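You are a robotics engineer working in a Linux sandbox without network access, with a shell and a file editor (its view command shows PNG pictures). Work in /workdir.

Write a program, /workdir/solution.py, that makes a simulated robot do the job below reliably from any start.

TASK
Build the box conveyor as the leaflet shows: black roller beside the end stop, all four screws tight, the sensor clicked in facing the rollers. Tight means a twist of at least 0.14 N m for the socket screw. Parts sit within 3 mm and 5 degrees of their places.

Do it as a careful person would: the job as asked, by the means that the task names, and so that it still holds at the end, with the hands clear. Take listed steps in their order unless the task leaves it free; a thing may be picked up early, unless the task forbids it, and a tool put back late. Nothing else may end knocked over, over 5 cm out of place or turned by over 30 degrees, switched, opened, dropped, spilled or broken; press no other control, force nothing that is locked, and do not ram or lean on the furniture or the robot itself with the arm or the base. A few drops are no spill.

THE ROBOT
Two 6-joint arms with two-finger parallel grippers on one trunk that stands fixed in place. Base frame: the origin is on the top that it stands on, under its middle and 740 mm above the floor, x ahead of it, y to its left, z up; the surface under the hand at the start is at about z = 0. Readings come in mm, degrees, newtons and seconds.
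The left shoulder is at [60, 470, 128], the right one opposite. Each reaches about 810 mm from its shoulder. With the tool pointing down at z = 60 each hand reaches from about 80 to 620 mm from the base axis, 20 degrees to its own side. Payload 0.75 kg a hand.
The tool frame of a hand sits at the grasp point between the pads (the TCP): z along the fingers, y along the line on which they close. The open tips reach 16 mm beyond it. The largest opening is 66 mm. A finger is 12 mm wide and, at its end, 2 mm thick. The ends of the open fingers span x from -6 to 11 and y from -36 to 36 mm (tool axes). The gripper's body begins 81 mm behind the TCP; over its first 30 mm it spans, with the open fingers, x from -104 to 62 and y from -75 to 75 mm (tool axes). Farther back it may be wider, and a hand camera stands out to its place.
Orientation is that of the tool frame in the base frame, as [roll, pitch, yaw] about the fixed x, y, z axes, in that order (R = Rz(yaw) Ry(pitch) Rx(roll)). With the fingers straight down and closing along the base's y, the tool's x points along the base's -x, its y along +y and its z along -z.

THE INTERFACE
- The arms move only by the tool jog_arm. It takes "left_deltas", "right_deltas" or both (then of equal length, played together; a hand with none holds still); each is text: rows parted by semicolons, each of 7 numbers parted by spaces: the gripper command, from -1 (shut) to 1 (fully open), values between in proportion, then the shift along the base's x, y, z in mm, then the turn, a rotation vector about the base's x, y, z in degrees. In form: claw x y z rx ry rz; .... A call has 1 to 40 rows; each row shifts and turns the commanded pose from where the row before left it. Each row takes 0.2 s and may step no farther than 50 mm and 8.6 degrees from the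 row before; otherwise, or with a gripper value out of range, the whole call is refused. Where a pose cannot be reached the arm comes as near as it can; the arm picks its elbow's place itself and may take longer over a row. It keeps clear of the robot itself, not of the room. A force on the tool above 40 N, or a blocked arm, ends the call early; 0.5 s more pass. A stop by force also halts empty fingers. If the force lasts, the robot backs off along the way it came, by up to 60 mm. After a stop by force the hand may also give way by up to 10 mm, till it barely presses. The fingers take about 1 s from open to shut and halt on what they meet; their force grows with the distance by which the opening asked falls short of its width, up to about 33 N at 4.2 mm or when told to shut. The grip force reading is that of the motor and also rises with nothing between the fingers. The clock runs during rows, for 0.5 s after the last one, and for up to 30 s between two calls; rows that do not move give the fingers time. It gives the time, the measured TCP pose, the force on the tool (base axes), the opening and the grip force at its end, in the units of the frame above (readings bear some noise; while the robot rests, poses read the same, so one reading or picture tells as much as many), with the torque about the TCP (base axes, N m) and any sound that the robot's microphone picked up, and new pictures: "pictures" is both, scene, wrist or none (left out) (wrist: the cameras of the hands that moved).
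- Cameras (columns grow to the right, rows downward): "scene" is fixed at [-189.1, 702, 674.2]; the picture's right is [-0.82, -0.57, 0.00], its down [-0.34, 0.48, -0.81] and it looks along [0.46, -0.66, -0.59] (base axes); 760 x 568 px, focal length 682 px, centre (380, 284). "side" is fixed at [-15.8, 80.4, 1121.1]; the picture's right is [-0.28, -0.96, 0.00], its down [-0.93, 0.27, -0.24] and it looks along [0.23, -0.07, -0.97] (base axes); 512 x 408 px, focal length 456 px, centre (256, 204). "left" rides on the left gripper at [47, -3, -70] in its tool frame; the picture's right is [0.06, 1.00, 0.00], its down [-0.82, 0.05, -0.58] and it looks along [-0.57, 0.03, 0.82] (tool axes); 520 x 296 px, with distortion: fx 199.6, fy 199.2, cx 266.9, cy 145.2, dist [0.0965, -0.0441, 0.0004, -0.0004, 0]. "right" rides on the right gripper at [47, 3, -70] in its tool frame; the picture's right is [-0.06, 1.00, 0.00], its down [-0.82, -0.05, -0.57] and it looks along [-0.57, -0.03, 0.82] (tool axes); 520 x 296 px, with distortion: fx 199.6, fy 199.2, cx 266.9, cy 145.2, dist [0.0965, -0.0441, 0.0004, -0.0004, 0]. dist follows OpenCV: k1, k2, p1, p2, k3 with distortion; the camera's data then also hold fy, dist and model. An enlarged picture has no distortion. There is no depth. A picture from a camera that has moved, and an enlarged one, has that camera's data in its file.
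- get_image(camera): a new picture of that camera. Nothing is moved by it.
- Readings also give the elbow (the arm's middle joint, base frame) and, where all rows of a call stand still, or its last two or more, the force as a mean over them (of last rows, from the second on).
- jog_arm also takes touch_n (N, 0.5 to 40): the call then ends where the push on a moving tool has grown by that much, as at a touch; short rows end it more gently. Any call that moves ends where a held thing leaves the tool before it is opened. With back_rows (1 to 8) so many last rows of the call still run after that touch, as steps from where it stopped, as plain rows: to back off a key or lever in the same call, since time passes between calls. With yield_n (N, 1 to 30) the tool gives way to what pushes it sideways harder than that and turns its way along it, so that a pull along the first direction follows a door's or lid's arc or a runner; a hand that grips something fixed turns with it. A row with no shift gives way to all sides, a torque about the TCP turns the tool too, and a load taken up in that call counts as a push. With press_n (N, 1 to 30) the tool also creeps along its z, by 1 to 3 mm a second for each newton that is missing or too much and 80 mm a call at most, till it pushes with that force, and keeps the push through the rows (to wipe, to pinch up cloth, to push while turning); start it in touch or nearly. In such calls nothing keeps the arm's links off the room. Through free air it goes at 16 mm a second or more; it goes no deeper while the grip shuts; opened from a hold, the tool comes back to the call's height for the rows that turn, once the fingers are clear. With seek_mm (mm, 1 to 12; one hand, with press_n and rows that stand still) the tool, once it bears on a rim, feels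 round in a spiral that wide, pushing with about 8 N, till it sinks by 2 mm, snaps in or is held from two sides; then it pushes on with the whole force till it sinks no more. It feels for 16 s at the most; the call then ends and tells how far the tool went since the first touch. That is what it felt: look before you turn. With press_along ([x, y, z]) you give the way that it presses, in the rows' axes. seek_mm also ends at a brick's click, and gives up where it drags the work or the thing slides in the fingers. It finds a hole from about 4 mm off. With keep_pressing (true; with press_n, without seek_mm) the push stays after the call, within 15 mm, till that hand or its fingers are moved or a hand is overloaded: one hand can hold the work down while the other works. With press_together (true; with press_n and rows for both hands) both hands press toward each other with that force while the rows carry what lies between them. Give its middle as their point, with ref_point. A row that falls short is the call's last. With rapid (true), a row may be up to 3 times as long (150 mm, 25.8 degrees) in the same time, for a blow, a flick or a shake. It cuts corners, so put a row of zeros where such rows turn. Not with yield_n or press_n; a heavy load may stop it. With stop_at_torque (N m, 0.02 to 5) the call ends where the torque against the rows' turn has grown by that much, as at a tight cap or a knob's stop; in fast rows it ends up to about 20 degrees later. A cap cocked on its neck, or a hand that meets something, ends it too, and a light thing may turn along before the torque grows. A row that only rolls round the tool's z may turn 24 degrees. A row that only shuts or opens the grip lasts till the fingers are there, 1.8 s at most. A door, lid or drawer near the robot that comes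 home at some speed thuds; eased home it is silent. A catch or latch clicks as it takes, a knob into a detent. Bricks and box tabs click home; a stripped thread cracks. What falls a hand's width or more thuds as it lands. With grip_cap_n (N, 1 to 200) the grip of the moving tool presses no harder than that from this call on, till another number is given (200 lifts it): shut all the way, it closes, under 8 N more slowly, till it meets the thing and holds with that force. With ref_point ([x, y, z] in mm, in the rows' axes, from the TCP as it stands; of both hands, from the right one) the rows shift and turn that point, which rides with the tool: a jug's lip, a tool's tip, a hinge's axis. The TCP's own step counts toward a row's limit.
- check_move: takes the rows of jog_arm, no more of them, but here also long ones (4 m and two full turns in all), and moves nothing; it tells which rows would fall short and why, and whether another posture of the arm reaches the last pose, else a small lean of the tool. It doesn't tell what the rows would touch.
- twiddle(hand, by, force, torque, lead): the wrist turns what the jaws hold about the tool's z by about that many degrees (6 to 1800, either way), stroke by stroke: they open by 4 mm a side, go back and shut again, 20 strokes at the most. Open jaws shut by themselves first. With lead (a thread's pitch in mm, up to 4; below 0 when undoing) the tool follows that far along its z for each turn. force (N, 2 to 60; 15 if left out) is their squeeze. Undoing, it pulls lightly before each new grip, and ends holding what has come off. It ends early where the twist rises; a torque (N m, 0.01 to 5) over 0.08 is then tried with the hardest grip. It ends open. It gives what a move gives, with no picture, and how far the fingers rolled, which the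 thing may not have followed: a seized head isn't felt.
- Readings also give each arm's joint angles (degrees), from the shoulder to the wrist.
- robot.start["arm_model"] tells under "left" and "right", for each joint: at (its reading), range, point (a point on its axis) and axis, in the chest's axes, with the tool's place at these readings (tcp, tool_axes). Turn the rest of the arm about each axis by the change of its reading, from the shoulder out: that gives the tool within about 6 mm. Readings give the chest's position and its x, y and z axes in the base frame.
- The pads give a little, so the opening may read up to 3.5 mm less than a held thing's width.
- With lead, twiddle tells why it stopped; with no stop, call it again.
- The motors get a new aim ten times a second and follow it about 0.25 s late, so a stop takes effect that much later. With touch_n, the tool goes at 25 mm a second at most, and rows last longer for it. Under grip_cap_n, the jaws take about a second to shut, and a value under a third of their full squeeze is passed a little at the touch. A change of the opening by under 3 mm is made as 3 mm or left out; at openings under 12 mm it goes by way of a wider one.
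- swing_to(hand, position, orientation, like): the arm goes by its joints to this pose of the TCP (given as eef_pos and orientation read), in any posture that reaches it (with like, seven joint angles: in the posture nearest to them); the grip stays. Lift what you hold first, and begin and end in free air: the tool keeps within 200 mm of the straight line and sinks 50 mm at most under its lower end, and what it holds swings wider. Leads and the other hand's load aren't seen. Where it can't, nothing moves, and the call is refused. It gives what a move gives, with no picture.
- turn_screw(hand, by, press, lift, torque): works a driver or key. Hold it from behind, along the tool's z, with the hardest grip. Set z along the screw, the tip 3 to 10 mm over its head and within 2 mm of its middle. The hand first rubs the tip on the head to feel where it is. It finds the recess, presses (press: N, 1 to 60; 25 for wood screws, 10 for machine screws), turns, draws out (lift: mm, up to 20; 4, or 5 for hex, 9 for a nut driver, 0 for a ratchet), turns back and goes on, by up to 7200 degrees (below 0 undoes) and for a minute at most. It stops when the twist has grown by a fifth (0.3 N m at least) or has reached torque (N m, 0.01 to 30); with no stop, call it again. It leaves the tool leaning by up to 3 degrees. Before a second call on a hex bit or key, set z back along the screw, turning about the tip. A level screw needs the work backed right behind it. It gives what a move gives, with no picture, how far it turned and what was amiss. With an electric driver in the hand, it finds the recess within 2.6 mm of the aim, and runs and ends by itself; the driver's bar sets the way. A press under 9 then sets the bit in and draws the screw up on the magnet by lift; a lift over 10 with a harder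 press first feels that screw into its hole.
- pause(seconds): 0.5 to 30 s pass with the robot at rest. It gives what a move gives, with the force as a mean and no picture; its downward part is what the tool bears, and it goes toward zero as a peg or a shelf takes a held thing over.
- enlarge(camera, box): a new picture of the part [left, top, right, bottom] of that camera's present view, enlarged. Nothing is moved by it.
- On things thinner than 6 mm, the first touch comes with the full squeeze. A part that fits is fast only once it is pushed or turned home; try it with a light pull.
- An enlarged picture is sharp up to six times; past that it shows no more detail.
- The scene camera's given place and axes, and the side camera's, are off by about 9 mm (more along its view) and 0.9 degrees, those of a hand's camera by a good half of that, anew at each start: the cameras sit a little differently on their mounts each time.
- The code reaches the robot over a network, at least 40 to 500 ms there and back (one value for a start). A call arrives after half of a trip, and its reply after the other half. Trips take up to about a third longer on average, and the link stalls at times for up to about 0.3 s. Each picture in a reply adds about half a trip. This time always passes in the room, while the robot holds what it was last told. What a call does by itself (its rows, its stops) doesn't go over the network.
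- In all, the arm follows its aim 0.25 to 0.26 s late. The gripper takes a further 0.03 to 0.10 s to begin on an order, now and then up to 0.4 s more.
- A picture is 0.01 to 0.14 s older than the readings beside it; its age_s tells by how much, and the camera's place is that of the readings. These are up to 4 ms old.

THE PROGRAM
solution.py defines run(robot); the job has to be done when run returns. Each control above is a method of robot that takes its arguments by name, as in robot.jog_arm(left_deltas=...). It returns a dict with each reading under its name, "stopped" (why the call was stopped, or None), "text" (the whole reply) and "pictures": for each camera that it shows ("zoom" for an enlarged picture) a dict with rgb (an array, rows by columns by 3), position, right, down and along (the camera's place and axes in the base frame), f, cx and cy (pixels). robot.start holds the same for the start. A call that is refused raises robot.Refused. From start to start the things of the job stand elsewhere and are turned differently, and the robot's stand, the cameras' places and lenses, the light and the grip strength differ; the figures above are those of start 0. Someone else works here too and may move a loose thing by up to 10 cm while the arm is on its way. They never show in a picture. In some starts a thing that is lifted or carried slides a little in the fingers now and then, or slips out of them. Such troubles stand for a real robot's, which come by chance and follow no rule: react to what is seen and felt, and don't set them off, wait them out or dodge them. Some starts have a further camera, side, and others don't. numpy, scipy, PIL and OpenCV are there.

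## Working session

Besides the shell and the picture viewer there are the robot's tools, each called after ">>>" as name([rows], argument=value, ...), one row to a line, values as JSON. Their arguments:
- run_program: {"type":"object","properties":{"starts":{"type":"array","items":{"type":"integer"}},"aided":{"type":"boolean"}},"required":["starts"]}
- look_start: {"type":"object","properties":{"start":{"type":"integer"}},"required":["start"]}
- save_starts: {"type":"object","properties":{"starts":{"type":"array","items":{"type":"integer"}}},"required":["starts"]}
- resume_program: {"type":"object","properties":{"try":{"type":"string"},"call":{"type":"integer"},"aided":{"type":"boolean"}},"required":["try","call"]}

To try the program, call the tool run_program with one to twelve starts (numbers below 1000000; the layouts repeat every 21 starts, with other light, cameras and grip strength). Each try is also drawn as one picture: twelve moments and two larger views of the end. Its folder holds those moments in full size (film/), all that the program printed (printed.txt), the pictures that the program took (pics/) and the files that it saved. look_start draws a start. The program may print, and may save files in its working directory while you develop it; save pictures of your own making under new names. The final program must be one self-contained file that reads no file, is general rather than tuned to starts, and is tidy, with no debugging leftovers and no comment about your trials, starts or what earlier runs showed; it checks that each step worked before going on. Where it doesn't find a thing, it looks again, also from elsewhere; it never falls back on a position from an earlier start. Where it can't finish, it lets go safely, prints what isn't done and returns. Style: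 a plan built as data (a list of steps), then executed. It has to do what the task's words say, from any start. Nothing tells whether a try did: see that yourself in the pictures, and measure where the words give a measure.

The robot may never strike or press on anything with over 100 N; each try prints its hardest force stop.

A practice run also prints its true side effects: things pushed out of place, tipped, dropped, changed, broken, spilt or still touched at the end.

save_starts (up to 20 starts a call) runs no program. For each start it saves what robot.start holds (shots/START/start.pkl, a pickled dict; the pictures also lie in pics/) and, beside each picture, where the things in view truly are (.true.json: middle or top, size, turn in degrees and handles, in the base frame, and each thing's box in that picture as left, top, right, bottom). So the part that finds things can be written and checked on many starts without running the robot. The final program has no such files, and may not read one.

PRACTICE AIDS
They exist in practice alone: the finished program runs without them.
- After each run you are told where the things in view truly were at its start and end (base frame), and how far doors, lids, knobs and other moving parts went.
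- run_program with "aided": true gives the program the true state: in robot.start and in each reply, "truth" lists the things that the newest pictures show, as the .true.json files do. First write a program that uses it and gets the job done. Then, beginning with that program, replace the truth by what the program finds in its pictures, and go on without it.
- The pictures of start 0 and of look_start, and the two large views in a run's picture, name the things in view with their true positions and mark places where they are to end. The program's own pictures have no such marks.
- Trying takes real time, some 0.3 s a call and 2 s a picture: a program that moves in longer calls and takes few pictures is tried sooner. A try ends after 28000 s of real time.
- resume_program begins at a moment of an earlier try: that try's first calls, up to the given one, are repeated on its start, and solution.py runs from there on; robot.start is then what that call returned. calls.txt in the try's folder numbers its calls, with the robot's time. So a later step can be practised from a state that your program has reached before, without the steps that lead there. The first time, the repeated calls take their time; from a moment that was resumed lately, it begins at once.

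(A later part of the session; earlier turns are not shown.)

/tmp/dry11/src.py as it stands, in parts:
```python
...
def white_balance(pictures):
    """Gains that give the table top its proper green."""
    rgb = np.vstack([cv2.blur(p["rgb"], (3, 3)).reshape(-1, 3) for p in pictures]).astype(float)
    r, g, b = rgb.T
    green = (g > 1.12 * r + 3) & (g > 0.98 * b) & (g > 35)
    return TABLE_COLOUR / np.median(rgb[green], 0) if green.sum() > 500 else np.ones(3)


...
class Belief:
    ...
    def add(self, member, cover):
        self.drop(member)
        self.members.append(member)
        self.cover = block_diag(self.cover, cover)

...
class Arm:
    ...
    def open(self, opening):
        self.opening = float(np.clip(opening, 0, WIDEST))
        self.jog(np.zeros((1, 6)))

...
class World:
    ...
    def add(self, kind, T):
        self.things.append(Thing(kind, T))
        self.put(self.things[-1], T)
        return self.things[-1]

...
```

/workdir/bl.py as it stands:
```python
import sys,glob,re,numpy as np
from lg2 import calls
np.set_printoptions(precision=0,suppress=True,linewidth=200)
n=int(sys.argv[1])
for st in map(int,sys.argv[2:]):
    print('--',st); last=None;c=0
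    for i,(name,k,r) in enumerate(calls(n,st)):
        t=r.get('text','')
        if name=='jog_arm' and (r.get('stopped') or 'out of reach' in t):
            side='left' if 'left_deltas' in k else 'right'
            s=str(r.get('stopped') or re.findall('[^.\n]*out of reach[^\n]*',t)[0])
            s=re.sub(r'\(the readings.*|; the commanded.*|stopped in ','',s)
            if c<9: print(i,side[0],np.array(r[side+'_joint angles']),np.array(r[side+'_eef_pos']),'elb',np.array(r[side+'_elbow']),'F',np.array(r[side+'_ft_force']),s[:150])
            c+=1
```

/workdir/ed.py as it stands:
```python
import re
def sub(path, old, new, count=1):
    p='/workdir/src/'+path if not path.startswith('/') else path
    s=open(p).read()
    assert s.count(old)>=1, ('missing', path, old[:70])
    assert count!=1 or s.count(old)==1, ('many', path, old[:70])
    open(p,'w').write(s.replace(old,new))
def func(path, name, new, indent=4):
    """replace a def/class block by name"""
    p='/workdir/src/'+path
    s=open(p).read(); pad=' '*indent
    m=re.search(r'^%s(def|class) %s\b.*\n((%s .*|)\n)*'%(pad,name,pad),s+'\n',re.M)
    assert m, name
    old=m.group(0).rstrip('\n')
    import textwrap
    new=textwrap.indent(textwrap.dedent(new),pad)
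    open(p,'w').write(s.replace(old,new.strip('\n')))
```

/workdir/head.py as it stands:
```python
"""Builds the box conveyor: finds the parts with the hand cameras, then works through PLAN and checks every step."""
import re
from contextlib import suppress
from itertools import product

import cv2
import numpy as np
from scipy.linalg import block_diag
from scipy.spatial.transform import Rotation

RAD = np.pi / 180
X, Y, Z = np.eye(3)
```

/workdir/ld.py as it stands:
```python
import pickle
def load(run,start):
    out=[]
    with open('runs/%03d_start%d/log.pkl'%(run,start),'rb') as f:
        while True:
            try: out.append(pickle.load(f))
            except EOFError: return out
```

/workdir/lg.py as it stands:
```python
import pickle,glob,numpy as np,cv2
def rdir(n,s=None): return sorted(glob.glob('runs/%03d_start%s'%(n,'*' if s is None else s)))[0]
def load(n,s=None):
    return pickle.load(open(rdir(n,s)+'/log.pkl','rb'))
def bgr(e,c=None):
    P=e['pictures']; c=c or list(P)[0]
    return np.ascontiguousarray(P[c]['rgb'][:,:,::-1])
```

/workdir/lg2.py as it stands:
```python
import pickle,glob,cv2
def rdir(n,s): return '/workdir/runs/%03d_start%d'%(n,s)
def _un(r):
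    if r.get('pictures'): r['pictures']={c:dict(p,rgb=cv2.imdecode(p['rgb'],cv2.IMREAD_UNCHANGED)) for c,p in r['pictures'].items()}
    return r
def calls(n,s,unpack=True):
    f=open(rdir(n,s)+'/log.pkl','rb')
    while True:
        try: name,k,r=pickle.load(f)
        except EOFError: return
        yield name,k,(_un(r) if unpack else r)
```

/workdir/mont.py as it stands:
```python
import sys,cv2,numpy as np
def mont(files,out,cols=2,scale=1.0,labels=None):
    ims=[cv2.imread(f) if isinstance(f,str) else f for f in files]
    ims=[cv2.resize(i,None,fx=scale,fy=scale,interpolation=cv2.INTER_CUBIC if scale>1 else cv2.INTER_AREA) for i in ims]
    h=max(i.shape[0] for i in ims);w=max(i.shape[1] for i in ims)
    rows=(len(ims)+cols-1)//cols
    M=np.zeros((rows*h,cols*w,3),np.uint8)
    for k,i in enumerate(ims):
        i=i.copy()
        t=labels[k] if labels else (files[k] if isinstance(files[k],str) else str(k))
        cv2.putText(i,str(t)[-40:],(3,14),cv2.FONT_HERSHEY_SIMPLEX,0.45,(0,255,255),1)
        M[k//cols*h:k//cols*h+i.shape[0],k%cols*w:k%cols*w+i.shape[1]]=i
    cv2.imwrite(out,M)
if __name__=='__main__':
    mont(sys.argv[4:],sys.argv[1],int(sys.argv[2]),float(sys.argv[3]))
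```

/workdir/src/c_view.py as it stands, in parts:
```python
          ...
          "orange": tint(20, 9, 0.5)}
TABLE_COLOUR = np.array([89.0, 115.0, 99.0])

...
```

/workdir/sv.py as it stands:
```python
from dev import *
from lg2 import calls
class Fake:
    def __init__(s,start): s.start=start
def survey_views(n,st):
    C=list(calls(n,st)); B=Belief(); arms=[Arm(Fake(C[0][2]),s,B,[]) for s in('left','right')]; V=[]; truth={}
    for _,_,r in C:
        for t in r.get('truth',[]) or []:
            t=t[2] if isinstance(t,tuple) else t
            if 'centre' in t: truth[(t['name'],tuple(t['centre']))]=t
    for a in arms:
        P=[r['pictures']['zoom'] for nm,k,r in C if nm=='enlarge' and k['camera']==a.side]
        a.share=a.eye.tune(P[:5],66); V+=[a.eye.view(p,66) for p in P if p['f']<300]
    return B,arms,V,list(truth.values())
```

```bash
cd /workdir && cat pv.py su.py | head -80; python3 pv.py 37 52 2 520 3 4 6 8 10 12; head -30 runs/037_start52/calls.txt | cut -c1-100
```

```text
# pv.py RUN START cols width calls... : montage of logged pictures
import sys, cv2, numpy as np
from ld import load
L=load(int(sys.argv[1]),int(sys.argv[2])); cols,w=int(sys.argv[3]),int(sys.argv[4]); H=int(w*0.62)
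def im(i):
    p=list(L[i][2]['pictures'].values())[0]; a=cv2.imdecode(p['rgb'],1)[:,:,::-1]
    s=min(w/a.shape[1],H/a.shape[0]); a=cv2.resize(a,None,fx=s,fy=s); a=np.pad(a,((0,H-a.shape[0]),(0,w-a.shape[1]),(0,0)))
    return cv2.putText(a.copy(),str(i),(4,16),0,.5,(0,0,255),1)
ims=[im(int(i)) for i in sys.argv[5:]]
while len(ims)%cols: ims.append(ims[0]*0)
cv2.imwrite('o.png',np.vstack([np.hstack(ims[k:k+cols]) for k in range(0,len(ims),cols)]))
from sv import *
NAME={'brake roller':'black roller','guide rail':'rail','socket screw':'screw','box sensor':'sensor'}
def detect(st,n=11):
    B,arms,V,truth=survey_views(n,st); W=World(B,arms)
    for a in arms:
        vs=[v for v in V if v.eye is a.eye]
        assert W.find_frame([vs[2],vs[0],vs[4]])
        for k in (4,3,0,1,5,7,8,9,6): W.observe([vs[k]],W.frame)
    W.find_room([v.eye.correct(v) for v in V])
    W.find_all(V)
    return W,arms,V,truth
if __name__=='__main__':
  import sys
  for st in map(int,sys.argv[1:]):
    t0=time.time(); W,arms,V,truth=detect(st); print('--',st,'%.1fs'%(time.time()-t0),'missing',[k.name for k in LARGE+(SCREW,) if W.missing(k)],end=' ')
    P=W.of(*PARTS); A=np.array([t.T[:3,3] for t in P]); B=np.array([min([x['centre'] for x in truth if NAME.get(x['name'],x['name'])==t.kind.name]+[[999]*3],key=lambda c:np.linalg.norm(c-t.T[:3,3])) for t in P])
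    M=cv2.estimateAffinePartial2D(A[:,:2].astype('f'),B[:,:2].astype('f'),ransacReprojThreshold=4)[0]; D=np.c_[A[:,:2]@M[:,:2].T+M[:,2],A[:,2]]-B
    for t,d in zip(P,D): print('%s %.0f/%.0f'%(t.kind.name[:3],np.hypot(*d[:2]),d[2]),end=' ')
    print()
    pickle.dump(([(t.kind.name,t.kind.length,t.T) for t in W.things],W.room,W.top,[a.calibration.x for a in arms]),open('w%d.pkl'%st,'wb'))
1 0.9 s jog_arm
2 4.8 s jog_arm
3 7.4 s jog_arm
4 7.6 s enlarge
5 7.9 s enlarge
6 11.6 s jog_arm
7 11.8 s enlarge
8 18.1 s jog_arm
9 18.3 s enlarge
10 21.0 s jog_arm
11 21.2 s enlarge
12 25.2 s jog_arm
13 25.5 s enlarge
14 30.0 s jog_arm
15 30.2 s enlarge
16 33.7 s jog_arm
17 33.9 s enlarge
18 38.0 s jog_arm
19 38.2 s enlarge
20 42.3 s jog_arm
21 42.5 s enlarge
22 46.5 s jog_arm
23 46.8 s enlarge
24 50.4 s jog_arm
25 53.7 s jog_arm
26 54.0 s enlarge
27 54.3 s enlarge
28 57.8 s jog_arm
29 58.0 s enlarge
30 64.2 s jog_armTraceback (most recent call last):
  File "/workdir/pv.py", line 9, in <module>
    ims=[im(int(i)) for i in sys.argv[5:]]
         ~~^^^^^^^^
  File "/workdir/pv.py", line 6, in im
    p=list(L[i][2]['pictures'].values())[0]; a=cv2.imdecode(p['rgb'],1)[:,:,::-1]
      ~~~~~~~~~~~~~~~~~~~~~~~~~~~~~~~~~~^^^
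IndexError: list index out of range
```

```bash
cd /workdir && python3 pv.py 37 52 2 520 4 5 7 9 11 13; cat sv.py ld.py dev.py | head -80
```

```text
from dev import *
from lg2 import calls
class Fake:
    def __init__(s,start): s.start=start
def survey_views(n,st):
    C=list(calls(n,st)); B=Belief(); arms=[Arm(Fake(C[0][2]),s,B,[]) for s in('left','right')]; V=[]; truth={}
    for _,_,r in C:
        for t in r.get('truth',[]) or []:
            t=t[2] if isinstance(t,tuple) else t
            if 'centre' in t: truth[(t['name'],tuple(t['centre']))]=t
    for a in arms:
        P=[r['pictures']['zoom'] for nm,k,r in C if nm=='enlarge' and k['camera']==a.side]
        a.share=a.eye.tune(P[:5],66); V+=[a.eye.view(p,66) for p in P if p['f']<300]
    return B,arms,V,list(truth.values())
import pickle
def load(run,start):
    out=[]
    with open('runs/%03d_start%d/log.pkl'%(run,start),'rb') as f:
        while True:
            try: out.append(pickle.load(f))
            except EOFError: return out
import glob,pickle,numpy as np,cv2,time
np.set_printoptions(precision=2,suppress=True,linewidth=200)
exec(open('/workdir/head.py').read())
for _f in sorted(glob.glob('/workdir/src/*.py')): exec(compile(open(_f).read(),_f,'exec'))
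from lg import *
from mont import mont
def undist(p):
    if 'dist' not in p: return p
    K=np.array([[p['f'],0,p['cx']-.5],[0,p['fy'],p['cy']-.5],[0,0,1]]); s=1.25
    K2=np.array([[p['f']*s,0,p['cx']*s-.5],[0,p['f']*s,p['cy']*s-.5],[0,0,1]])
    m=cv2.initUndistortRectifyMap(K,np.array(p['dist']),None,K2,(650,370),cv2.CV_32FC1)
    q=dict(p); q['rgb']=cv2.remap(p['rgb'],m[0],m[1],cv2.INTER_CUBIC,borderMode=cv2.BORDER_REPLICATE); q.update(f=p['f']*s,cx=p['cx']*s,cy=p['cy']*s); del q['dist']
    q['blind']=(m[0]<1)|(m[0]>518)|(m[1]<1)|(m[1]>294)
    return q
def draw(view,items,scale=1.5,blockers=(),img=None):
    im=cv2.resize(np.clip(view.rgb[:,:,::-1],0,255).astype(np.uint8) if img is None else img,None,fx=scale,fy=scale,interpolation=cv2.INTER_CUBIC).copy()
    for k,(shape,T) in enumerate(items):
        m=Marks(view,shape,T,2,blockers,'plain',3.0)
        for p in m.pixels: 
            x,y=np.round((p+.5)*scale-.5).astype(int); im[max(y,0):y+1,max(x,0):x+1]=[(0,0,255),(0,255,255),(255,0,255),(0,255,0),(255,255,0)][k%5]
            if scale>=1.5: im[max(y,0):y+2,max(x,0):x+2]=im[y,x]
    return im
def tool(st,h): return pose(st[h+'_eef_pos'],Rotation.from_euler('xyz',st[h+'_orientation'],degrees=True).as_matrix())
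```

View /workdir/o.png

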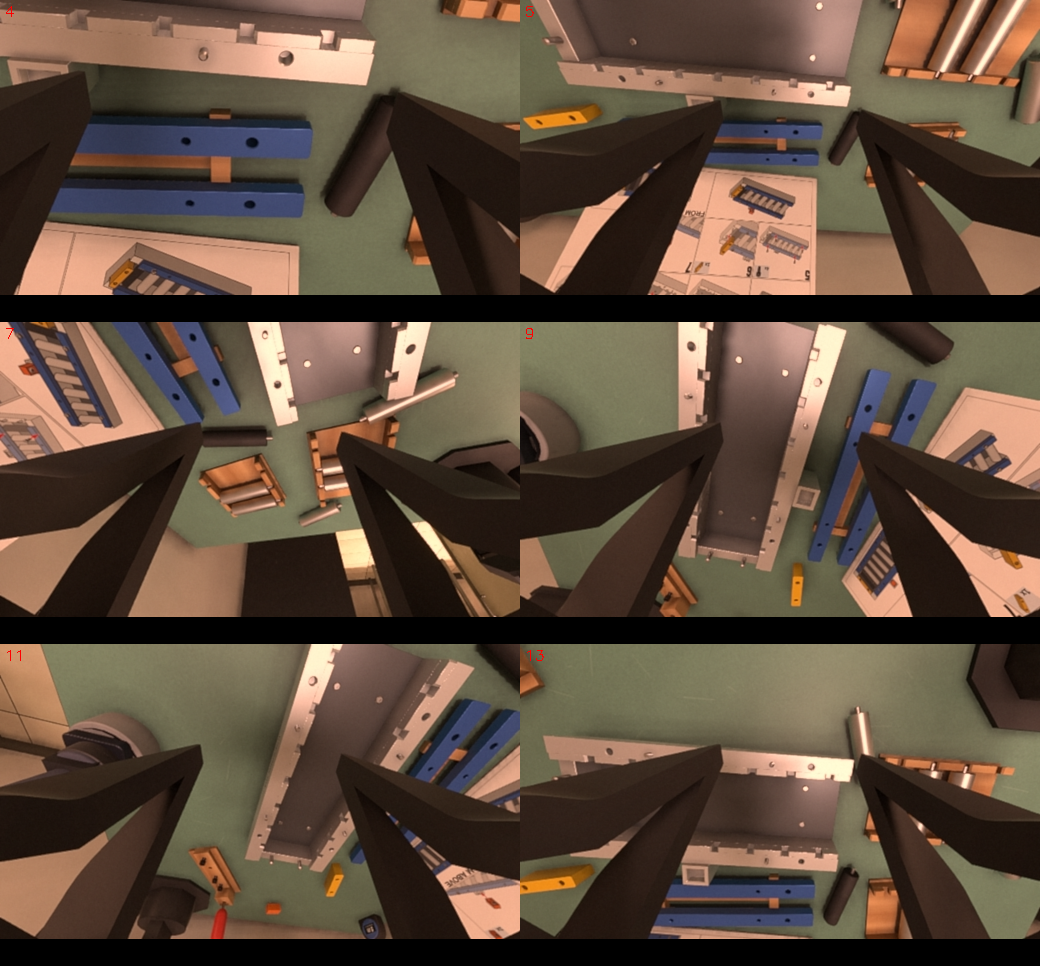

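```bash
cd /workdir && cat > t15.py <<'EOF'
from dev import *
from ld import load
import sys
L=load(37,52)
P=[dict(L[i][2]['pictures']['zoom'],rgb=cv2.imdecode(L[i][2]['pictures']['zoom']['rgb'],1)) for i in (4,5,7,9,11)]
print(white_balance(P))
rgb=np.vstack([cv2.blur(p["rgb"], (3, 3)).reshape(-1, 3) for p in P]).astype(float); r,g,b=rgb.T
print(((g > 1.12 * r + 3) & (g > 0.98 * b) & (g > 35)).sum(), len(r))
print(P[4]['rgb'][40:60,150:170].reshape(-1,3).mean(0),P[3]['rgb'][40:60,50:70].reshape(-1,3).mean(0),P[1]['rgb'][95:100,20:40].reshape(-1,3).mean(0))
EOF
python3 t15.py; ls shots | wc -l; ls shots | tr '\n' ' '
```

```text
[1. 1. 1.]
0 767000
[120.52 116.8   88.07] [127.53 125.66  94.42] [97.6  94.71 68.2 ]
20
0 1 10 11 12 13 14 15 16 17 18 19 2 3 4 5 6 7 8 9 
```

>>> save_starts(starts=[420,421,422,423,424,425,426,427,428,429,430,431,432,433,434,435,436,437,438,439])

```text
shots/420: start.pkl, pics/000_scene.true.json, pics/000_right.true.json, pics/000_left.true.json, pics/000_side.true.json
shots/421: start.pkl, pics/000_scene.true.json, pics/000_right.true.json, pics/000_left.true.json, pics/000_side.true.json
shots/422: start.pkl, pics/000_scene.true.json, pics/000_right.true.json, pics/000_left.true.json, pics/000_side.true.json
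shots/423: start.pkl, pics/000_scene.true.json, pics/000_right.true.json, pics/000_left.true.json, pics/000_side.true.json
shots/424: start.pkl, pics/000_scene.true.json, pics/000_right.true.json, pics/000_left.true.json, pics/000_side.true.json
shots/425: start.pkl, pics/000_scene.true.json, pics/000_right.true.json, pics/000_left.true.json, pics/000_side.true.json
shots/426: start.pkl, pics/000_scene.true.json, pics/000_right.true.json, pics/000_left.true.json, pics/000_side.true.json
shots/427: start.pkl, pics/000_scene.true.json, pics/000_right.true.json, pics/000_left.true.json, pics/000_side.true.json
shots/428: start.pkl, pics/000_scene.true.json, pics/000_right.true.json, pics/000_left.true.json, pics/000_side.true.json
shots/429: start.pkl, pics/000_scene.true.json, pics/000_right.true.json, pics/000_left.true.json, pics/000_side.true.json
shots/430: start.pkl, pics/000_scene.true.json, pics/000_right.true.json, pics/000_left.true.json, pics/000_side.true.json
shots/431: start.pkl, pics/000_scene.true.json, pics/000_right.true.json, pics/000_left.true.json, pics/000_side.true.json
shots/432: start.pkl, pics/000_scene.true.json, pics/000_right.true.json, pics/000_left.true.json, pics/000_side.true.json
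shots/433: start.pkl, pics/000_scene.true.json, pics/000_right.true.json, pics/000_left.true.json, pics/000_side.true.json
shots/434: start.pkl, pics/000_scene.true.json, pics/000_right.true.json, pics/000_left.true.json, pics/000_side.true.json
shots/435: start.pkl, pics/000_scene.true.json, pics/000_right.true.json, pics/000_left.true.json, pics/000_side.true.json
shots/436: start.pkl, pics/000_scene.true.json, pics/000_right.true.json, pics/000_left.true.json, pics/000_side.true.json
shots/437: start.pkl, pics/000_scene.true.json, pics/000_right.true.json, pics/000_left.true.json, pics/000_side.true.json
shots/438: start.pkl, pics/000_scene.true.json, pics/000_right.true.json, pics/000_left.true.json, pics/000_side.true.json
shots/439: start.pkl, pics/000_scene.true.json, pics/000_right.true.json, pics/000_left.true.json, pics/000_side.true.json
```

>>> save_starts(starts=[441,442,443,444,445,446,447,448,449,450,451,452,453,454,455,456,457,458,459,460])

```text
shots/441: start.pkl, pics/000_scene.true.json, pics/000_right.true.json, pics/000_left.true.json, pics/000_side.true.json
shots/442: start.pkl, pics/000_scene.true.json, pics/000_right.true.json, pics/000_left.true.json, pics/000_side.true.json
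shots/443: start.pkl, pics/000_scene.true.json, pics/000_right.true.json, pics/000_left.true.json, pics/000_side.true.json
shots/444: start.pkl, pics/000_scene.true.json, pics/000_right.true.json, pics/000_left.true.json, pics/000_side.true.json
shots/445: start.pkl, pics/000_scene.true.json, pics/000_right.true.json, pics/000_left.true.json, pics/000_side.true.json
shots/446: start.pkl, pics/000_scene.true.json, pics/000_right.true.json, pics/000_left.true.json, pics/000_side.true.json
shots/447: start.pkl, pics/000_scene.true.json, pics/000_right.true.json, pics/000_left.true.json, pics/000_side.true.json
shots/448: start.pkl, pics/000_scene.true.json, pics/000_right.true.json, pics/000_left.true.json, pics/000_side.true.json
shots/449: start.pkl, pics/000_scene.true.json, pics/000_right.true.json, pics/000_left.true.json, pics/000_side.true.json
shots/450: start.pkl, pics/000_scene.true.json, pics/000_right.true.json, pics/000_left.true.json, pics/000_side.true.json
shots/451: start.pkl, pics/000_scene.true.json, pics/000_right.true.json, pics/000_left.true.json, pics/000_side.true.json
shots/452: start.pkl, pics/000_scene.true.json, pics/000_right.true.json, pics/000_left.true.json, pics/000_side.true.json
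shots/453: start.pkl, pics/000_scene.true.json, pics/000_right.true.json, pics/000_left.true.json, pics/000_side.true.json
shots/454: start.pkl, pics/000_scene.true.json, pics/000_right.true.json, pics/000_left.true.json, pics/000_side.true.json
shots/455: start.pkl, pics/000_scene.true.json, pics/000_right.true.json, pics/000_left.true.json, pics/000_side.true.json
shots/456: start.pkl, pics/000_scene.true.json, pics/000_right.true.json, pics/000_left.true.json, pics/000_side.true.json
shots/457: start.pkl, pics/000_scene.true.json, pics/000_right.true.json, pics/000_left.true.json, pics/000_side.true.json
shots/458: start.pkl, pics/000_scene.true.json, pics/000_right.true.json, pics/000_left.true.json, pics/000_side.true.json
shots/459: start.pkl, pics/000_scene.true.json, pics/000_right.true.json, pics/000_left.true.json, pics/000_side.true.json
shots/460: start.pkl, pics/000_scene.true.json, pics/000_right.true.json, pics/000_left.true.json, pics/000_side.true.json
```

```bash
cd /workdir && cat > t16.py <<'EOF'
from dev import *
import os
ims=[]
for s in sorted(map(int,os.listdir('shots'))):
    st=pickle.load(open('shots/%d/start.pkl'%s,'rb'))
    for c in ('left','right'):
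        a=cv2.resize(st['pictures'][c]['rgb'][:,:,::-1],(130,74),interpolation=cv2.INTER_AREA).copy(); ims.append(cv2.putText(a,str(s),(2,10),0,.35,(255,255,255),1))
while len(ims)%10: ims.append(ims[0]*0)
cv2.imwrite('o.png',np.vstack([np.hstack(ims[k:k+10]) for k in range(0,len(ims),10)]))
EOF
python3 t16.py
```

```text
(no output)
```

View /workdir/o.png

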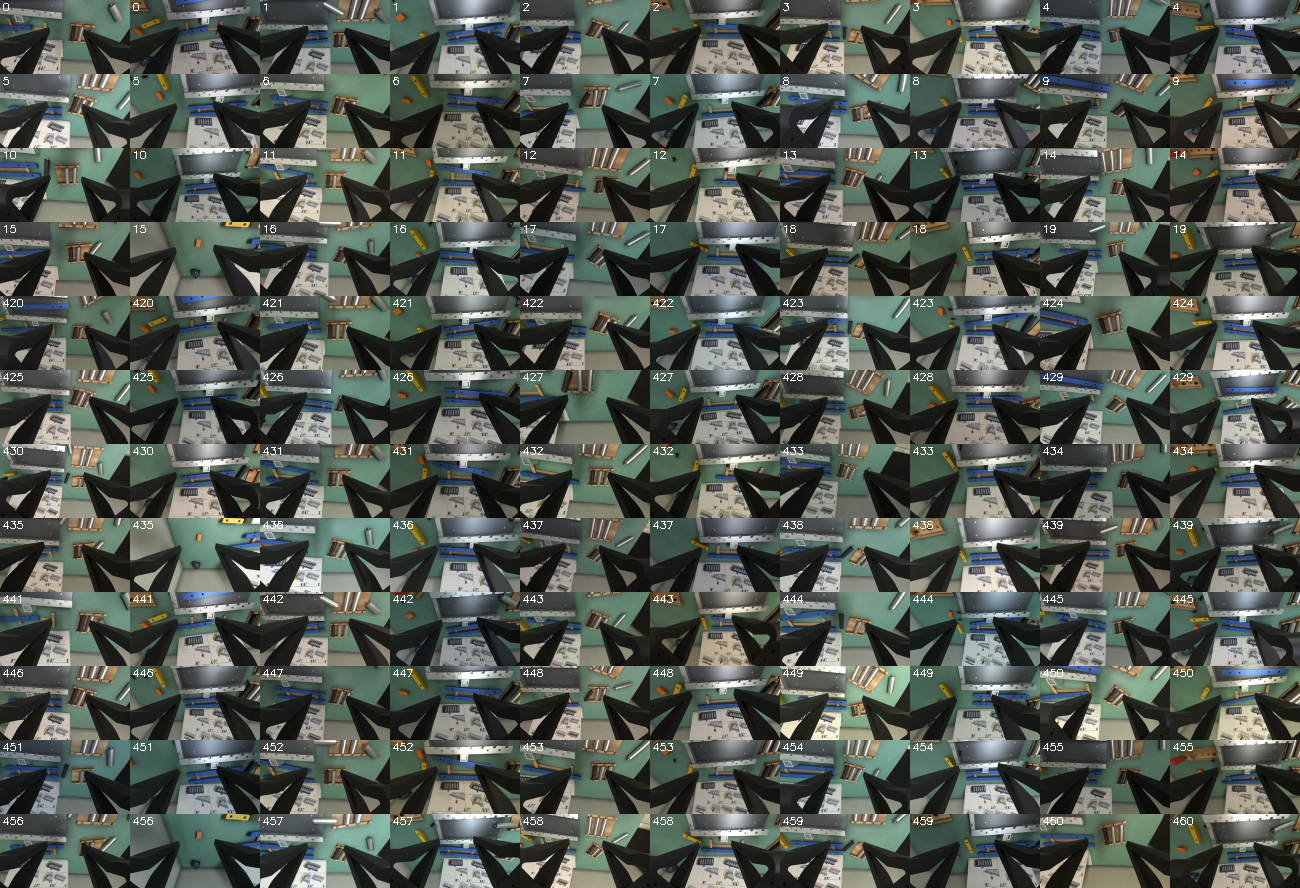

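```bash
cd /workdir && cp -r src src_bak_037 && cat > /tmp/e1.py <<'EOF'
from ed import *
func('c_view.py', 'white_balance', '''def white_balance(pictures):
    """Gains that give the table top, the greenest large area, its proper colour."""
    rgb = np.vstack([cv2.blur(p["rgb"], (3, 3)).reshape(-1, 3) for p in pictures]).astype(float) + 0.5
    rgb = rgb[rgb[:, 1] > np.percentile(rgb[:, 1], 35)]
    ranks = np.argsort(np.log(rgb) @ (3, -5, 2))
    r, g, b = (rgb * TABLE_COLOUR / np.median(rgb[ranks[len(rgb) // 20:len(rgb) // 6]], 0)).T
    return TABLE_COLOUR / np.median(rgb[(g > 1.12 * r + 3) & (g > 0.98 * b)], 0)
''', 0)
EOF
PYTHONPATH=. python3 /tmp/e1.py; cat > t15.py <<'EOF'
from dev import *
import sys,glob
def old(pictures):
    rgb = np.vstack([cv2.blur(p["rgb"], (3, 3)).reshape(-1, 3) for p in pictures]).astype(float)
    r, g, b = rgb.T
    green = (g > 1.12 * r + 3) & (g > 0.98 * b) & (g > 35)
    return TABLE_COLOUR / np.median(rgb[green], 0) if green.sum() > 500 else np.ones(3)
seen=set()
for d in sorted(glob.glob('runs/*/log.pkl'))[::-1]:
    st=d.split('/')[1].split('_')[1]
    if st in seen: continue
    f=open(d,'rb'); P={'left':[],'right':[]}
    try:
        for i in range(48):
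            nm,k,r=pickle.load(f)
            if nm=='enlarge': P[k['camera']].append(dict(r['pictures']['zoom'],rgb=cv2.imdecode(r['pictures']['zoom']['rgb'],1),box=k['box']))
    except Exception as e: continue
    if not P['left'] or list(P['left'][0]['box'])!=[150,70,400,200]: continue
    seen.add(st)
    print(d[5:16],*[' %s %s |'%(white_balance(P[s][:5]),white_balance(P[s][:5])/old(P[s][:5])) for s in P if P[s]])
EOF
python3 t15.py
```

```text
037_start65  [0.88 0.92 0.95] [1. 1. 1.] |  [1.21 1.06 0.99] [0.97 0.96 0.95] |
037_start52  [0.78 1.03 1.19] [0.78 1.03 1.19] |
037_start39  [0.92 0.91 0.93] [0.99 0.99 1.  ] |  [1.08 1.1  1.09] [0.97 0.98 0.97] |
037_start33  [0.98 0.92 0.91] [0.99 0.99 0.99] |  [1.15 1.12 1.16] [0.98 0.99 0.98] |
037_start29  [0.98 0.95 0.96] [0.97 0.99 0.99] |  [1.24 1.17 1.19] [0.98 0.97 0.97] |
037_start28  [0.94 0.96 0.99] [0.99 1.   0.99] |  [1.13 1.14 1.25] [0.98 0.98 0.98] |
037_start27  [0.94 0.89 0.83] [0.99 0.99 0.99] |  [1.04 0.98 0.92] [0.98 0.98 0.98] |
037_start22  [0.71 0.7  0.7 ] [0.99 0.98 0.98] |  [1.03 0.96 0.98] [0.98 0.99 1.  ] |
031_start40  [0.8  0.76 0.76] [0.99 0.99 0.99] |  [1.03 0.93 0.91] [0.98 0.97 0.98] |
031_start38  [0.83 0.81 0.83] [0.99 0.99 0.99] |  [1.05 1.04 1.11] [0.98 0.98 0.97] |
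031_start36  [0.95 0.95 0.92] [0.99 1.   1.  ] |  [1.13 1.1  1.08] [0.98 0.99 0.98] |
031_start34  [1.13 1.11 1.07] [0.98 1.   0.98] |  [1.3  1.27 1.26] [0.99 0.99 0.98] |
031_start32  [0.99 1.07 1.19] [0.99 1.   0.99] |  [0.97 1.   1.08] [0.96 0.98 0.97] |
031_start31  [0.95 0.96 0.94] [0.98 0.99 0.99] |  [1.09 1.08 1.06] [0.98 0.99 0.97] |
031_start26  [0.94 0.86 0.83] [0.98 0.97 0.97] |  [1.13 1.04 1.04] [0.98 0.98 0.97] |
031_start2/  [0.93 0.92 0.89] [0.98 0.99 0.99] |  [0.99 1.01 1.02] [0.97 0.98 0.96] |
030_start19  [1.01 0.95 0.95] [0.98 0.99 0.99] |  [1.13 1.11 1.16] [0.99 0.99 0.98] |
030_start16  [0.89 0.87 0.86] [0.99 0.99 0.99] |  [1.19 1.12 1.12] [0.98 0.98 0.98] |
030_start13  [1.01 1.   0.99] [0.99 0.99 0.98] |  [1.23 1.13 1.09] [0.98 0.98 0.97] |
030_start0/  [0.96 0.95 0.94] [0.99 1.   1.  ] |  [1.07 1.08 1.02] [0.98 0.99 0.97] |
027_start9/  [1.02 0.99 0.99] [0.99 0.99 1.  ] |  [0.97 1.03 1.07] [0.99 1.   0.99] |
027_start4/  [1.09 1.02 0.94] [0.99 0.99 0.99] |  [1.21 1.16 1.08] [0.98 0.98 0.97] |
027_start3/  [0.8  0.81 0.83] [0.99 1.   1.  ] |  [1.01 0.98 1.03] [0.98 0.99 0.98] |
027_start14  [0.91 0.89 0.89] [0.98 0.99 0.99] |  [1.12 1.16 1.2 ] [0.99 0.98 0.99] |
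027_start11  [0.7  0.72 0.75] [0.99 1.   1.  ] |  [0.95 0.98 1.04] [0.98 0.99 0.98] |
026_start8/  [0.91 0.86 0.81] [0.98 0.98 0.98] |  [1.09 1.06 1.04] [0.98 0.98 0.98] |
026_start7/  [0.96 0.92 0.89] [0.99 0.99 0.99] |  [1.07 0.97 0.94] [0.98 0.97 0.98] |
026_start6/  [0.9  0.9  0.96] [0.98 0.99 0.99] |  [1.07 1.05 1.14] [0.99 0.99 0.98] |
026_start1/  [1.04 1.   0.95] [0.98 0.98 0.99] |  [1.28 1.22 1.17] [0.96 0.97 0.97] |
017_start5/  [0.77 0.77 0.73] [0.99 0.99 0.99] |  [1.07 1.02 1.01] [0.97 0.98 0.98] |
017_start12  [0.96 1.   1.02] [0.99 1.   0.99] |  [0.97 0.96 1.02] [0.98 0.99 0.98] |
017_start10  [0.91 0.89 0.9 ] [0.98 0.98 0.99] |  [1.24 1.16 1.16] [0.98 0.97 0.98] |
```

```bash
cd /workdir && sed -i 's/TABLE_COLOUR = np.array(\[89.0, 115.0, 99.0\])/TABLE_COLOUR = np.array([91.0, 117.0, 101.0])/' src/c_view.py; python3 bl.py 37 28 39 65 | cut -c1-260; awk '$1>=88 && $1<=125' runs/037_start28/notes.txt | cut -c1-190;  echo; awk '$1>=370 && $1<=400' runs/037_start28/notes.txt | cut -c1-190
```

```text
-- 28
100 l [ 23.   0.   0. 121.  -4.  50.  29.] [387. 345.  78.] elb [115. 447. 428.] F [2. 0. 3.] row 6 (left hand): the held thing left the tool
1007 r [ 18.  -3.   0. 138.  -5.  48.  75.] [ 295. -406.   17.] elb [ 103. -456.  431.] F [ 2.  0. -2.] row 1 (right hand): the force on the tool passed its limit at 50 N 
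-- 39
72 l [71. 48.  0. 54. -2. 46. 75.] [ 279. -157.   57.] elb [144. 222. 286.] F [-8. 22. -5.] row 7 (left hand): the force on the tool passed its limit at 40 N 
-- 65
722 r [-48. -22.   0. 158.  28.  40. -47.] [ 226. -562.   26.] elb [  21. -427.  428.] F [-3. -2.  8.] right hand out of reach, approached as far as the arm can: row 2 (row 2: the arm would meet the robot's body; short by 5.0 mm and 0.0 degrees)
956 r [-48. -22.   0. 158.  28.  40. -47.] [ 224. -563.   27.] elb [  20. -425.  428.] F [-3. -1. 10.] right hand out of reach, approached as far as the arm can: row 1 (row 1: the arm would meet the robot's body; short by 6.0 mm and 0.0 degrees)
89 199s    home 0.79 208 0.9 -1.2 0.5 0.3 0.0 0.0 -0.2 score 49 -50 -31 4
89 199s STEP 3 seat steel roller 2
89 199s  plan left steel roller 420.6 345.7 22.0 cost 3 tilt 12 hold -23 0 14 -0 -168 -0 open 42.92 spot False
90 202s    open l 42.92 gap 42.8
91 208s    move l tool 385.7 346.7 75.7 miss 0.4 0.1 0.5 F 2 -1 7 
93 208s   confirm True steel roller 414.9 344.4 22.0 err -2.1 3.4 0.0 fits ste:0.82/209/1.0
94 210s    move l tool 384.7 344.5 52.9 miss 0.6 -0.5 -0.2 F 3 0 8 
96 210s   confirm True steel roller 416.6 344.4 21.8 err -0.4 3.4 -0.2 fits ste:0.81/229/1.0
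97 212s    move l tool 389.5 345.4 38.1 miss 0.4 0.5 -0.7 F -12 4 1 
98 213s    move l tool 390.1 344.5 31.2 miss -0.6 -0.3 0.2 F 2 -1 6 
99 215s    open l 0 gap 26.6
100 217s !! seat steel roller 2: the left arm was stopped: stopped in row 6 (left hand): the held thing left the tool; the commanded pose is now the measured one
101 218s    open l 0 gap 0.0
102 220s    open l 42.92 gap 43.2
103 221s    move l tool 388.5 345.8 118.0 miss -1.2 0.6 -2.3 F 0 1 -10 
104 222s    open l 66.00 gap 65.9
105 225s    move l tool 403.9 407.6 212.3 miss -0.2 0.4 -2.6 F -14 2 -8 
107 230s    move l tool 311.7 401.9 215.4 miss 2.2 1.4 0.4 F 13 -3 5 
108 230s   search steel roller 2 ['215 312 22', '229 358 22', '420 296 22', '360 458 15', '421 345 22']
108 230s  plan left steel roller 420.7 344.8 22.0 cost 3 tilt 12 hold -23 0 14 -0 -168 -0 open 42.92 spot False
109 232s    open l 42.92 gap 42.8
110 237s    move l tool 387.1 344.3 74.6 miss 1.6 -0.9 -0.7 F 2 -0 6 
112 237s   confirm True steel roller 418.8 344.4 21.6 err 2.8 3.4 -0.4 fits ste:0.85/202/1.0
113 239s    move l tool 389.4 344.2 53.3 miss 0.6 -0.8 -0.1 F 2 -2 7 
115 239s   confirm True steel roller 418.2 344.4 21.5 err 2.2 3.4 -0.5 fits ste:0.83/209/1.0
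116 242s    move l tool 391.3 344.8 38.9 miss 0.2 -0.2 -0.2 F 2 -3 8 
117 243s    move l tool 393.1 346.5 31.3 miss 0.5 1.6 0.1 F 3 -1 8 
118 244s    move l tool 392.0 344.8 30.5 miss -0.5 -0.1 -0.7 F 1 -0 7 
119 245s    open l 0 gap 26.6
120 247s    move l tool 389.4 344.3 74.1 miss -2.3 -0.3 -0.9 F -0 -0 -11 
121 252s    move l seat -0.0 -1.1 44.5 ends 0.3 -0.0 -0.1 miss -1.1 0.2 -1.5 F 2 -5 5 
124 252s   measure True seat 0.4 1.1 42.0 ends 0.1 -0.0 1.3 hold -25.9 0.0 15.9 0.3 -169.8 1.0 err 6.6 3.0 -0.0 S 309.5 -61.6 q 50 47 6 72 -76 0.72/378 fra:0.82/545/1.0
125 254s    move l seat 1.2 -0.5 28.6 ends -0.0 -0.0 -0.1 miss -0.5 -1.1 0.7 F 9 -28 0 

370 597s    move l tool 379.6 6.4 122.4 miss 1.9 -0.7 4.5 F 4 -8 -5 
371 597s    home 0.84 154 1.0 0.2 -0.1 -0.1 -0.0 -0.3 0.1 score 45 29 32 45
371 597s STEP 10 seat rail 2
371 597s  plan right rail 527.7 -27.3 18.7 cost 7 tilt 36 hold 8 0 22 0 144 0 open 41 spot False
372 598s    open r 41 gap 42.8
373 604s    move l tool 298.6 411.1 223.7 miss -1.4 1.1 -1.4 F 12 -5 5 
374 608s    move r tool 526.1 -73.3 67.9 miss 1.3 -0.2 0.1 F -16 -12 2 
375 608s   confirm True rail 527.8 -27.5 24.5 err 6.8 4.5 5.5 fits rai:0.88/195/1.0
376 611s    move r tool 525.4 -60.2 55.8 miss -0.7 -0.4 0.3 F -18 -12 2 
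377 611s   confirm True rail 527.7 -27.3 24.9 err 6.7 4.7 5.9 fits rai:0.88/167/1.0
378 613s    move r tool 528.3 -51.2 44.0 miss 1.8 -0.1 -0.3 F -18 -12 2 
379 614s    move r tool 528.1 -50.1 47.0 miss 1.6 1.1 2.6 F 20 13 -6 
380 615s    move r tool 527.6 -50.7 47.0 miss 1.1 0.5 2.6 F 18 13 -6 
381 616s    move r tool 526.7 -51.7 39.6 miss -0.0 -0.6 -4.6 F -7 -5 3 
382 617s    open r 41 gap 42.8
383 619s    move r tool 524.9 -77.8 78.4 miss 0.1 0.6 2.6 F 21 14 -4 
383 619s !! seat rail 2: the fingers missed the rail
384 621s    move r tool 526.3 -78.8 128.0 miss 1.5 -0.9 4.6 F 1 1 -7 
384 621s  plan right rail 527.7 -27.3 24.9 cost 8 tilt 36 hold 8 0 22 0 144 0 open 41 spot False
385 622s    open r 41 gap 42.8
386 624s    move r tool 523.6 -73.0 69.0 miss -1.4 -0.1 -4.9 F 3 1 5 
387 624s   confirm True rail 527.6 -27.3 25.1 err 6.6 4.7 6.1 fits rai:0.88/195/1.0
388 626s    move r tool 524.9 -58.3 55.2 miss -1.3 1.4 -0.9 F -17 -12 2 
389 626s   confirm True rail 527.7 -27.1 25.2 err 6.7 4.9 6.2 fits rai:0.88/167/1.0
390 628s    move r tool 527.5 -51.4 44.5 miss 0.7 -0.5 -0.1 F -14 -11 3 
391 630s    move r tool 528.0 -46.8 37.7 miss 0.8 -0.6 -0.4 F -16 -12 3 
392 631s    open r 0 gap 25.9
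393 633s    move r tool 527.7 -46.5 74.4 miss -0.5 -0.4 -7.7 F 2 2 -13 
394 637s    move r seat 1.3 -1.9 27.4 ends -0.0 1.2 1.5 miss -1.6 -1.3 -2.8 F 1 2 3 
397 637s   measure True seat 0.9 -3.6 29.0 ends -0.0 0.5 -0.2 hold 11.4 -0.6 19.3 0.5 144.9 -2.3 err 6.4 4.0 3.0 S 239.9 -12.1 q 22 100 30 34 129 0.74/307 fra:0.80/37/1.0
398 640s    move r seat 1.0 -0.5 12.0 ends -0.0 -0.0 -0.5 miss -0.6 -1.0 -0.6 F 0 -1 4 
```

```bash
cd /workdir && awk '$1>=58 && $1<=90' runs/037_start39/notes.txt | cut -c1-190;  echo; awk '$1>=325 && $1<=352' runs/037_start39/notes.txt | cut -c1-190; echo;  awk '($1>=710 && $1<=728) || ($1>=945 && $1<=960)' runs/037_start65/notes.txt | cut -c1-190
```

```text
58 147s    move l tool 239.1 432.4 22.9 miss -0.4 0.5 -0.6 F 2 2 -14 
59 148s    open l 0 gap 26.6
60 150s    move l tool 240.0 431.4 68.6 miss -0.3 -0.0 -0.3 F 2 2 -14 
61 157s    move l seat 1.4 0.8 44.9 ends 0.2 -0.0 -0.2 miss 0.8 -1.4 -0.9 F -10 29 -3 
64 157s   measure True seat 1.6 2.4 46.8 ends -0.5 -0.0 0.1 hold -23.7 -0.7 15.3 -0.8 -168.6 0.8 err -2.9 0.2 -0.2 S 299.7 -165.2 q 59 35 2 55 -75 0.77/400 fra:0.85/341/1.0
65 160s    move l seat -1.8 0.7 27.0 ends -0.0 -0.0 0.1 miss 0.7 1.8 -1.0 F 12 -35 -1 
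68 160s   measure True seat -2.8 0.7 27.0 ends -0.1 -0.0 0.1 hold -23.6 -0.0 14.8 -0.8 -168.6 1.0 err -2.5 -0.4 -0.0 S 299.8 -165.2 q 58 40 2 50 -74 0.77/379 fra:0.83/435/1.0
69 163s    move l seat -0.3 -0.5 27.2 ends 0.1 -0.0 -0.2 miss -0.5 0.4 0.3 F -8 24 -3 
70 165s    move l seat 0.2 -1.4 14.2 ends 0.1 -0.0 0.0 miss -1.3 -0.1 -1.7 F 3 -6 5 
71 166s    move l seat 1.1 1.5 10.0 ends -0.1 -0.0 0.1 miss 1.5 -1.0 3.0 F -11 31 1 
72 168s !! seat steel roller 1: the left arm was stopped: stopped in row 7 (left hand): the force on the tool passed its limit at 40 N (the readings are from after the stop); the commanded p
73 170s    open l 0 gap 26.6
74 171s    move l seat -2.0 -0.5 47.0 ends -0.3 -0.0 -0.2 miss -0.2 1.3 -7.0 F -1 2 -10 
75 173s    move l seat 0.8 0.7 41.9 ends 0.0 -0.0 -0.0 miss 0.7 -0.8 -4.0 F -10 30 -4 
78 173s   measure True seat 1.6 1.3 40.7 ends -0.1 -0.0 0.5 hold -24.0 -0.1 16.3 -0.5 -169.1 0.5 err -2.0 -0.8 -1.3 S 299.7 -165.2 q 59 37 2 53 -74 0.69/399 fra:0.82/420/1.0
79 176s    move l seat 1.1 2.5 22.7 ends -0.1 -0.0 0.0 miss 2.5 -1.2 -5.3 F 1 -8 5 
82 176s   measure True seat -0.0 1.4 22.1 ends 0.2 -0.0 -0.5 hold -22.9 1.3 16.2 -0.5 -168.4 -0.4 err -2.9 -0.2 0.1 S 299.7 -165.2 q 60 38 1 51 -74 0.74/363 fra:0.83/443/1.0
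83 179s    move l seat 0.5 -1.6 24.5 ends 0.1 -0.0 -0.1 miss -1.6 -0.5 -2.4 F -8 28 -4 
84 181s    move l seat -1.5 1.0 24.8 ends -0.2 -0.0 -0.0 miss 1.0 1.3 -2.1 F 9 -30 -3 
85 182s    move l seat 0.1 -1.7 14.7 ends 0.1 -0.0 0.1 miss -1.7 -0.1 -1.1 F 3 -7 5 
86 184s    move l seat -0.6 0.9 5.3 ends 0.0 -0.0 -0.1 miss 0.9 0.5 -1.4 F 1 -8 5 
87 186s    move l seat -0.1 -0.4 -1.8 ends -0.1 -0.0 -0.0 miss -0.4 0.0 2.2 F 3 -7 10 
90 186s   measure True seat 0.5 1.3 0.2 ends 0.3 -0.0 -0.5 hold -24.7 -0.1 15.0 -0.4 -167.7 -0.3 err -2.0 -0.7 0.2 S 299.7 -165.2 q 61 40 3 48 -75 0.80/203 fra:0.82/698/1.0

326 531s    move r tool 458.2 -86.3 81.3 miss 0.1 -0.3 0.5 F 0 2 6 
327 531s   confirm True rail 463.1 -70.9 19.1 err -2.9 -0.9 0.1 fits rai:0.87/155/1.0
328 533s    move r tool 461.0 -79.6 60.5 miss 1.1 0.9 1.1 F -14 -14 -0 
329 533s   confirm True rail 462.8 -71.0 19.2 err -3.2 -1.0 0.2 fits rai:0.88/169/1.0
330 535s    move r tool 460.3 -77.8 46.0 miss -1.2 -0.0 0.6 F -16 -14 -1 
331 536s    move r tool 462.0 -76.8 46.0 miss 0.5 1.0 0.6 F -8 -7 2 
332 538s    move r tool 461.3 -77.4 43.4 miss -0.2 0.4 -2.0 F -1 -1 3 
333 539s    move r tool 461.4 -77.8 47.3 miss -0.1 0.1 1.9 F 1 1 -8 
334 540s    move r tool 460.7 -77.3 34.0 miss -1.2 -1.2 -3.6 F -5 -5 3 
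335 542s    move r tool 461.6 -76.2 40.3 miss -0.3 -0.0 2.7 F 1 1 -8 
336 543s    open r 0 gap 0.0
337 545s    open r 41 gap 41.1
338 547s    move r tool 460.5 -83.9 90.0 miss 0.6 0.6 0.7 F 1 1 -9 
338 547s !! seat rail 1: the fingers missed the rail
339 548s    move r tool 462.0 -83.8 137.5 miss 1.5 0.1 2.6 F 1 2 -9 
339 548s  plan right rail 524.1 -71.7 18.7 cost 8 tilt 36 hold 0 0 19 0 144 0 open 41 spot False
340 550s    open r 41 gap 41.1
341 552s    move r tool 520.5 -108.9 68.4 miss -0.8 0.1 -1.7 F 0 1 6 
342 552s   confirm True rail 522.8 -71.6 20.2 err -3.2 -1.6 1.2 fits rai:0.88/188/1.0
343 555s    move r tool 521.1 -95.4 53.6 miss -0.2 0.5 0.2 F -14 -9 2 
344 555s   confirm True rail 522.8 -71.5 20.4 err -3.2 -1.5 1.4 fits rai:0.88/163/1.0
345 557s    move r tool 522.9 -87.0 42.9 miss 1.0 0.2 1.1 F -15 -10 3 
346 558s    move r tool 522.4 -87.6 42.4 miss 0.5 -0.4 0.5 F -15 -8 2 
347 559s    move r tool 521.5 -82.3 36.4 miss -0.6 0.2 1.1 F -16 -10 2 
348 560s    move r tool 523.7 -82.0 35.4 miss 1.6 0.5 0.1 F -18 -10 1 
349 562s    open r 0 gap 25.5
350 564s    move r tool 523.8 -83.7 72.9 miss -0.2 -1.7 -7.6 F 2 2 -12 
351 567s    move r seat 2.4 0.4 25.5 ends -0.0 0.8 1.2 miss 0.4 -2.4 -5.0 F 2 1 3 

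710 988s    open r 28 gap 27.8
711 994s    move l tool 298.9 410.4 227.2 miss -1.2 0.3 2.1 F 8 -3 1 
713 998s    move r tool 209.3 -568.0 65.0 miss -0.8 -1.6 1.8 F -0 1 10 
715 998s   confirm True screw 217.7 -558.8 5.6 err 4.7 -2.8 0.6 fits scr:0.81/118/0.9
716 1001s    move r tool 217.2 -566.2 42.8 miss -1.7 -0.4 1.3 F -3 -2 10 
718 1001s   confirm True screw 218.5 -558.9 5.4 err 5.5 -2.9 0.4 fits scr:0.83/124/1.0
719 1003s    move r tool 222.8 -565.7 28.2 miss -0.9 -1.1 0.8 F -2 -1 10 
720 1004s    move r tool 223.5 -563.6 25.8 miss -0.3 1.0 -1.7 F -6 1 7 
721 1005s    move r tool 223.7 -564.4 26.7 miss -0.0 0.2 -0.8 F 11 -7 -7 
722 1006s !! set screw 3: the right arm was stopped: out of reach
723 1008s    move r tool 222.3 -561.2 65.7 miss -2.6 3.2 -3.9 F 4 -1 -14 
723 1008s  plan right screw 201.2 -410.1 5.7 cost 14 tilt 30 hold 2 -0 14 0 -137 117 open 42.50 spot 104 -167 6
724 1011s    open r 42.50 gap 42.8
726 1016s    move r tool 227.6 -422.2 55.9 miss -1.4 0.7 0.4 F 2 -0 7 
728 1016s   confirm True screw 202.6 -410.0 5.9 err 3.6 -1.0 0.9 fits scr:0.79/115/0.8
945 1286s   gauge -1.73 truth [234.0, -190.0, 58.0, 0] fits fra:0.77/550/1.0 scr:0.85/67/1.0 scr:0.85/68/1.0 scr:0.57/94/1.0 scr:0.57/94/1.0
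945 1286s STEP 17 set screw 4
945 1286s  plan right screw 217.8 -558.9 5.3 cost 17 tilt 17 hold 12 0 12 0 -85 0 open 28 spot 118 -105 6
946 1291s    open r 28 gap 27.8
949 1304s    move r tool 209.9 -568.2 63.9 miss -2.7 -0.4 1.1 F -0 1 8 
951 1304s   confirm True screw 217.6 -559.0 5.2 err 4.6 -3.0 0.2 fits scr:0.83/120/0.9
952 1306s    move r tool 217.9 -566.8 40.0 miss -0.9 -0.9 -1.1 F -2 -1 9 
954 1306s   confirm True screw 217.6 -558.7 5.1 err 4.6 -2.7 0.1 fits scr:0.82/125/1.0
955 1309s    move r tool 222.4 -564.7 26.8 miss -0.5 -0.3 -0.3 F -2 -2 10 
956 1310s !! set screw 4: the right arm was stopped: out of reach
957 1312s    move r tool 221.9 -561.6 67.1 miss -0.7 2.9 -3.3 F 1 -3 -12 
957 1312s  plan right screw 217.6 -558.7 5.1 cost 24 tilt 17 hold 12 0 12 0 -85 0 open 21 spot 94 -229 6
958 1316s    open r 66.00 gap 65.8
959 1318s    move r tool 216.6 -558.5 75.9 miss -1.0 0.3 -0.6 F -8 4 -5 
```

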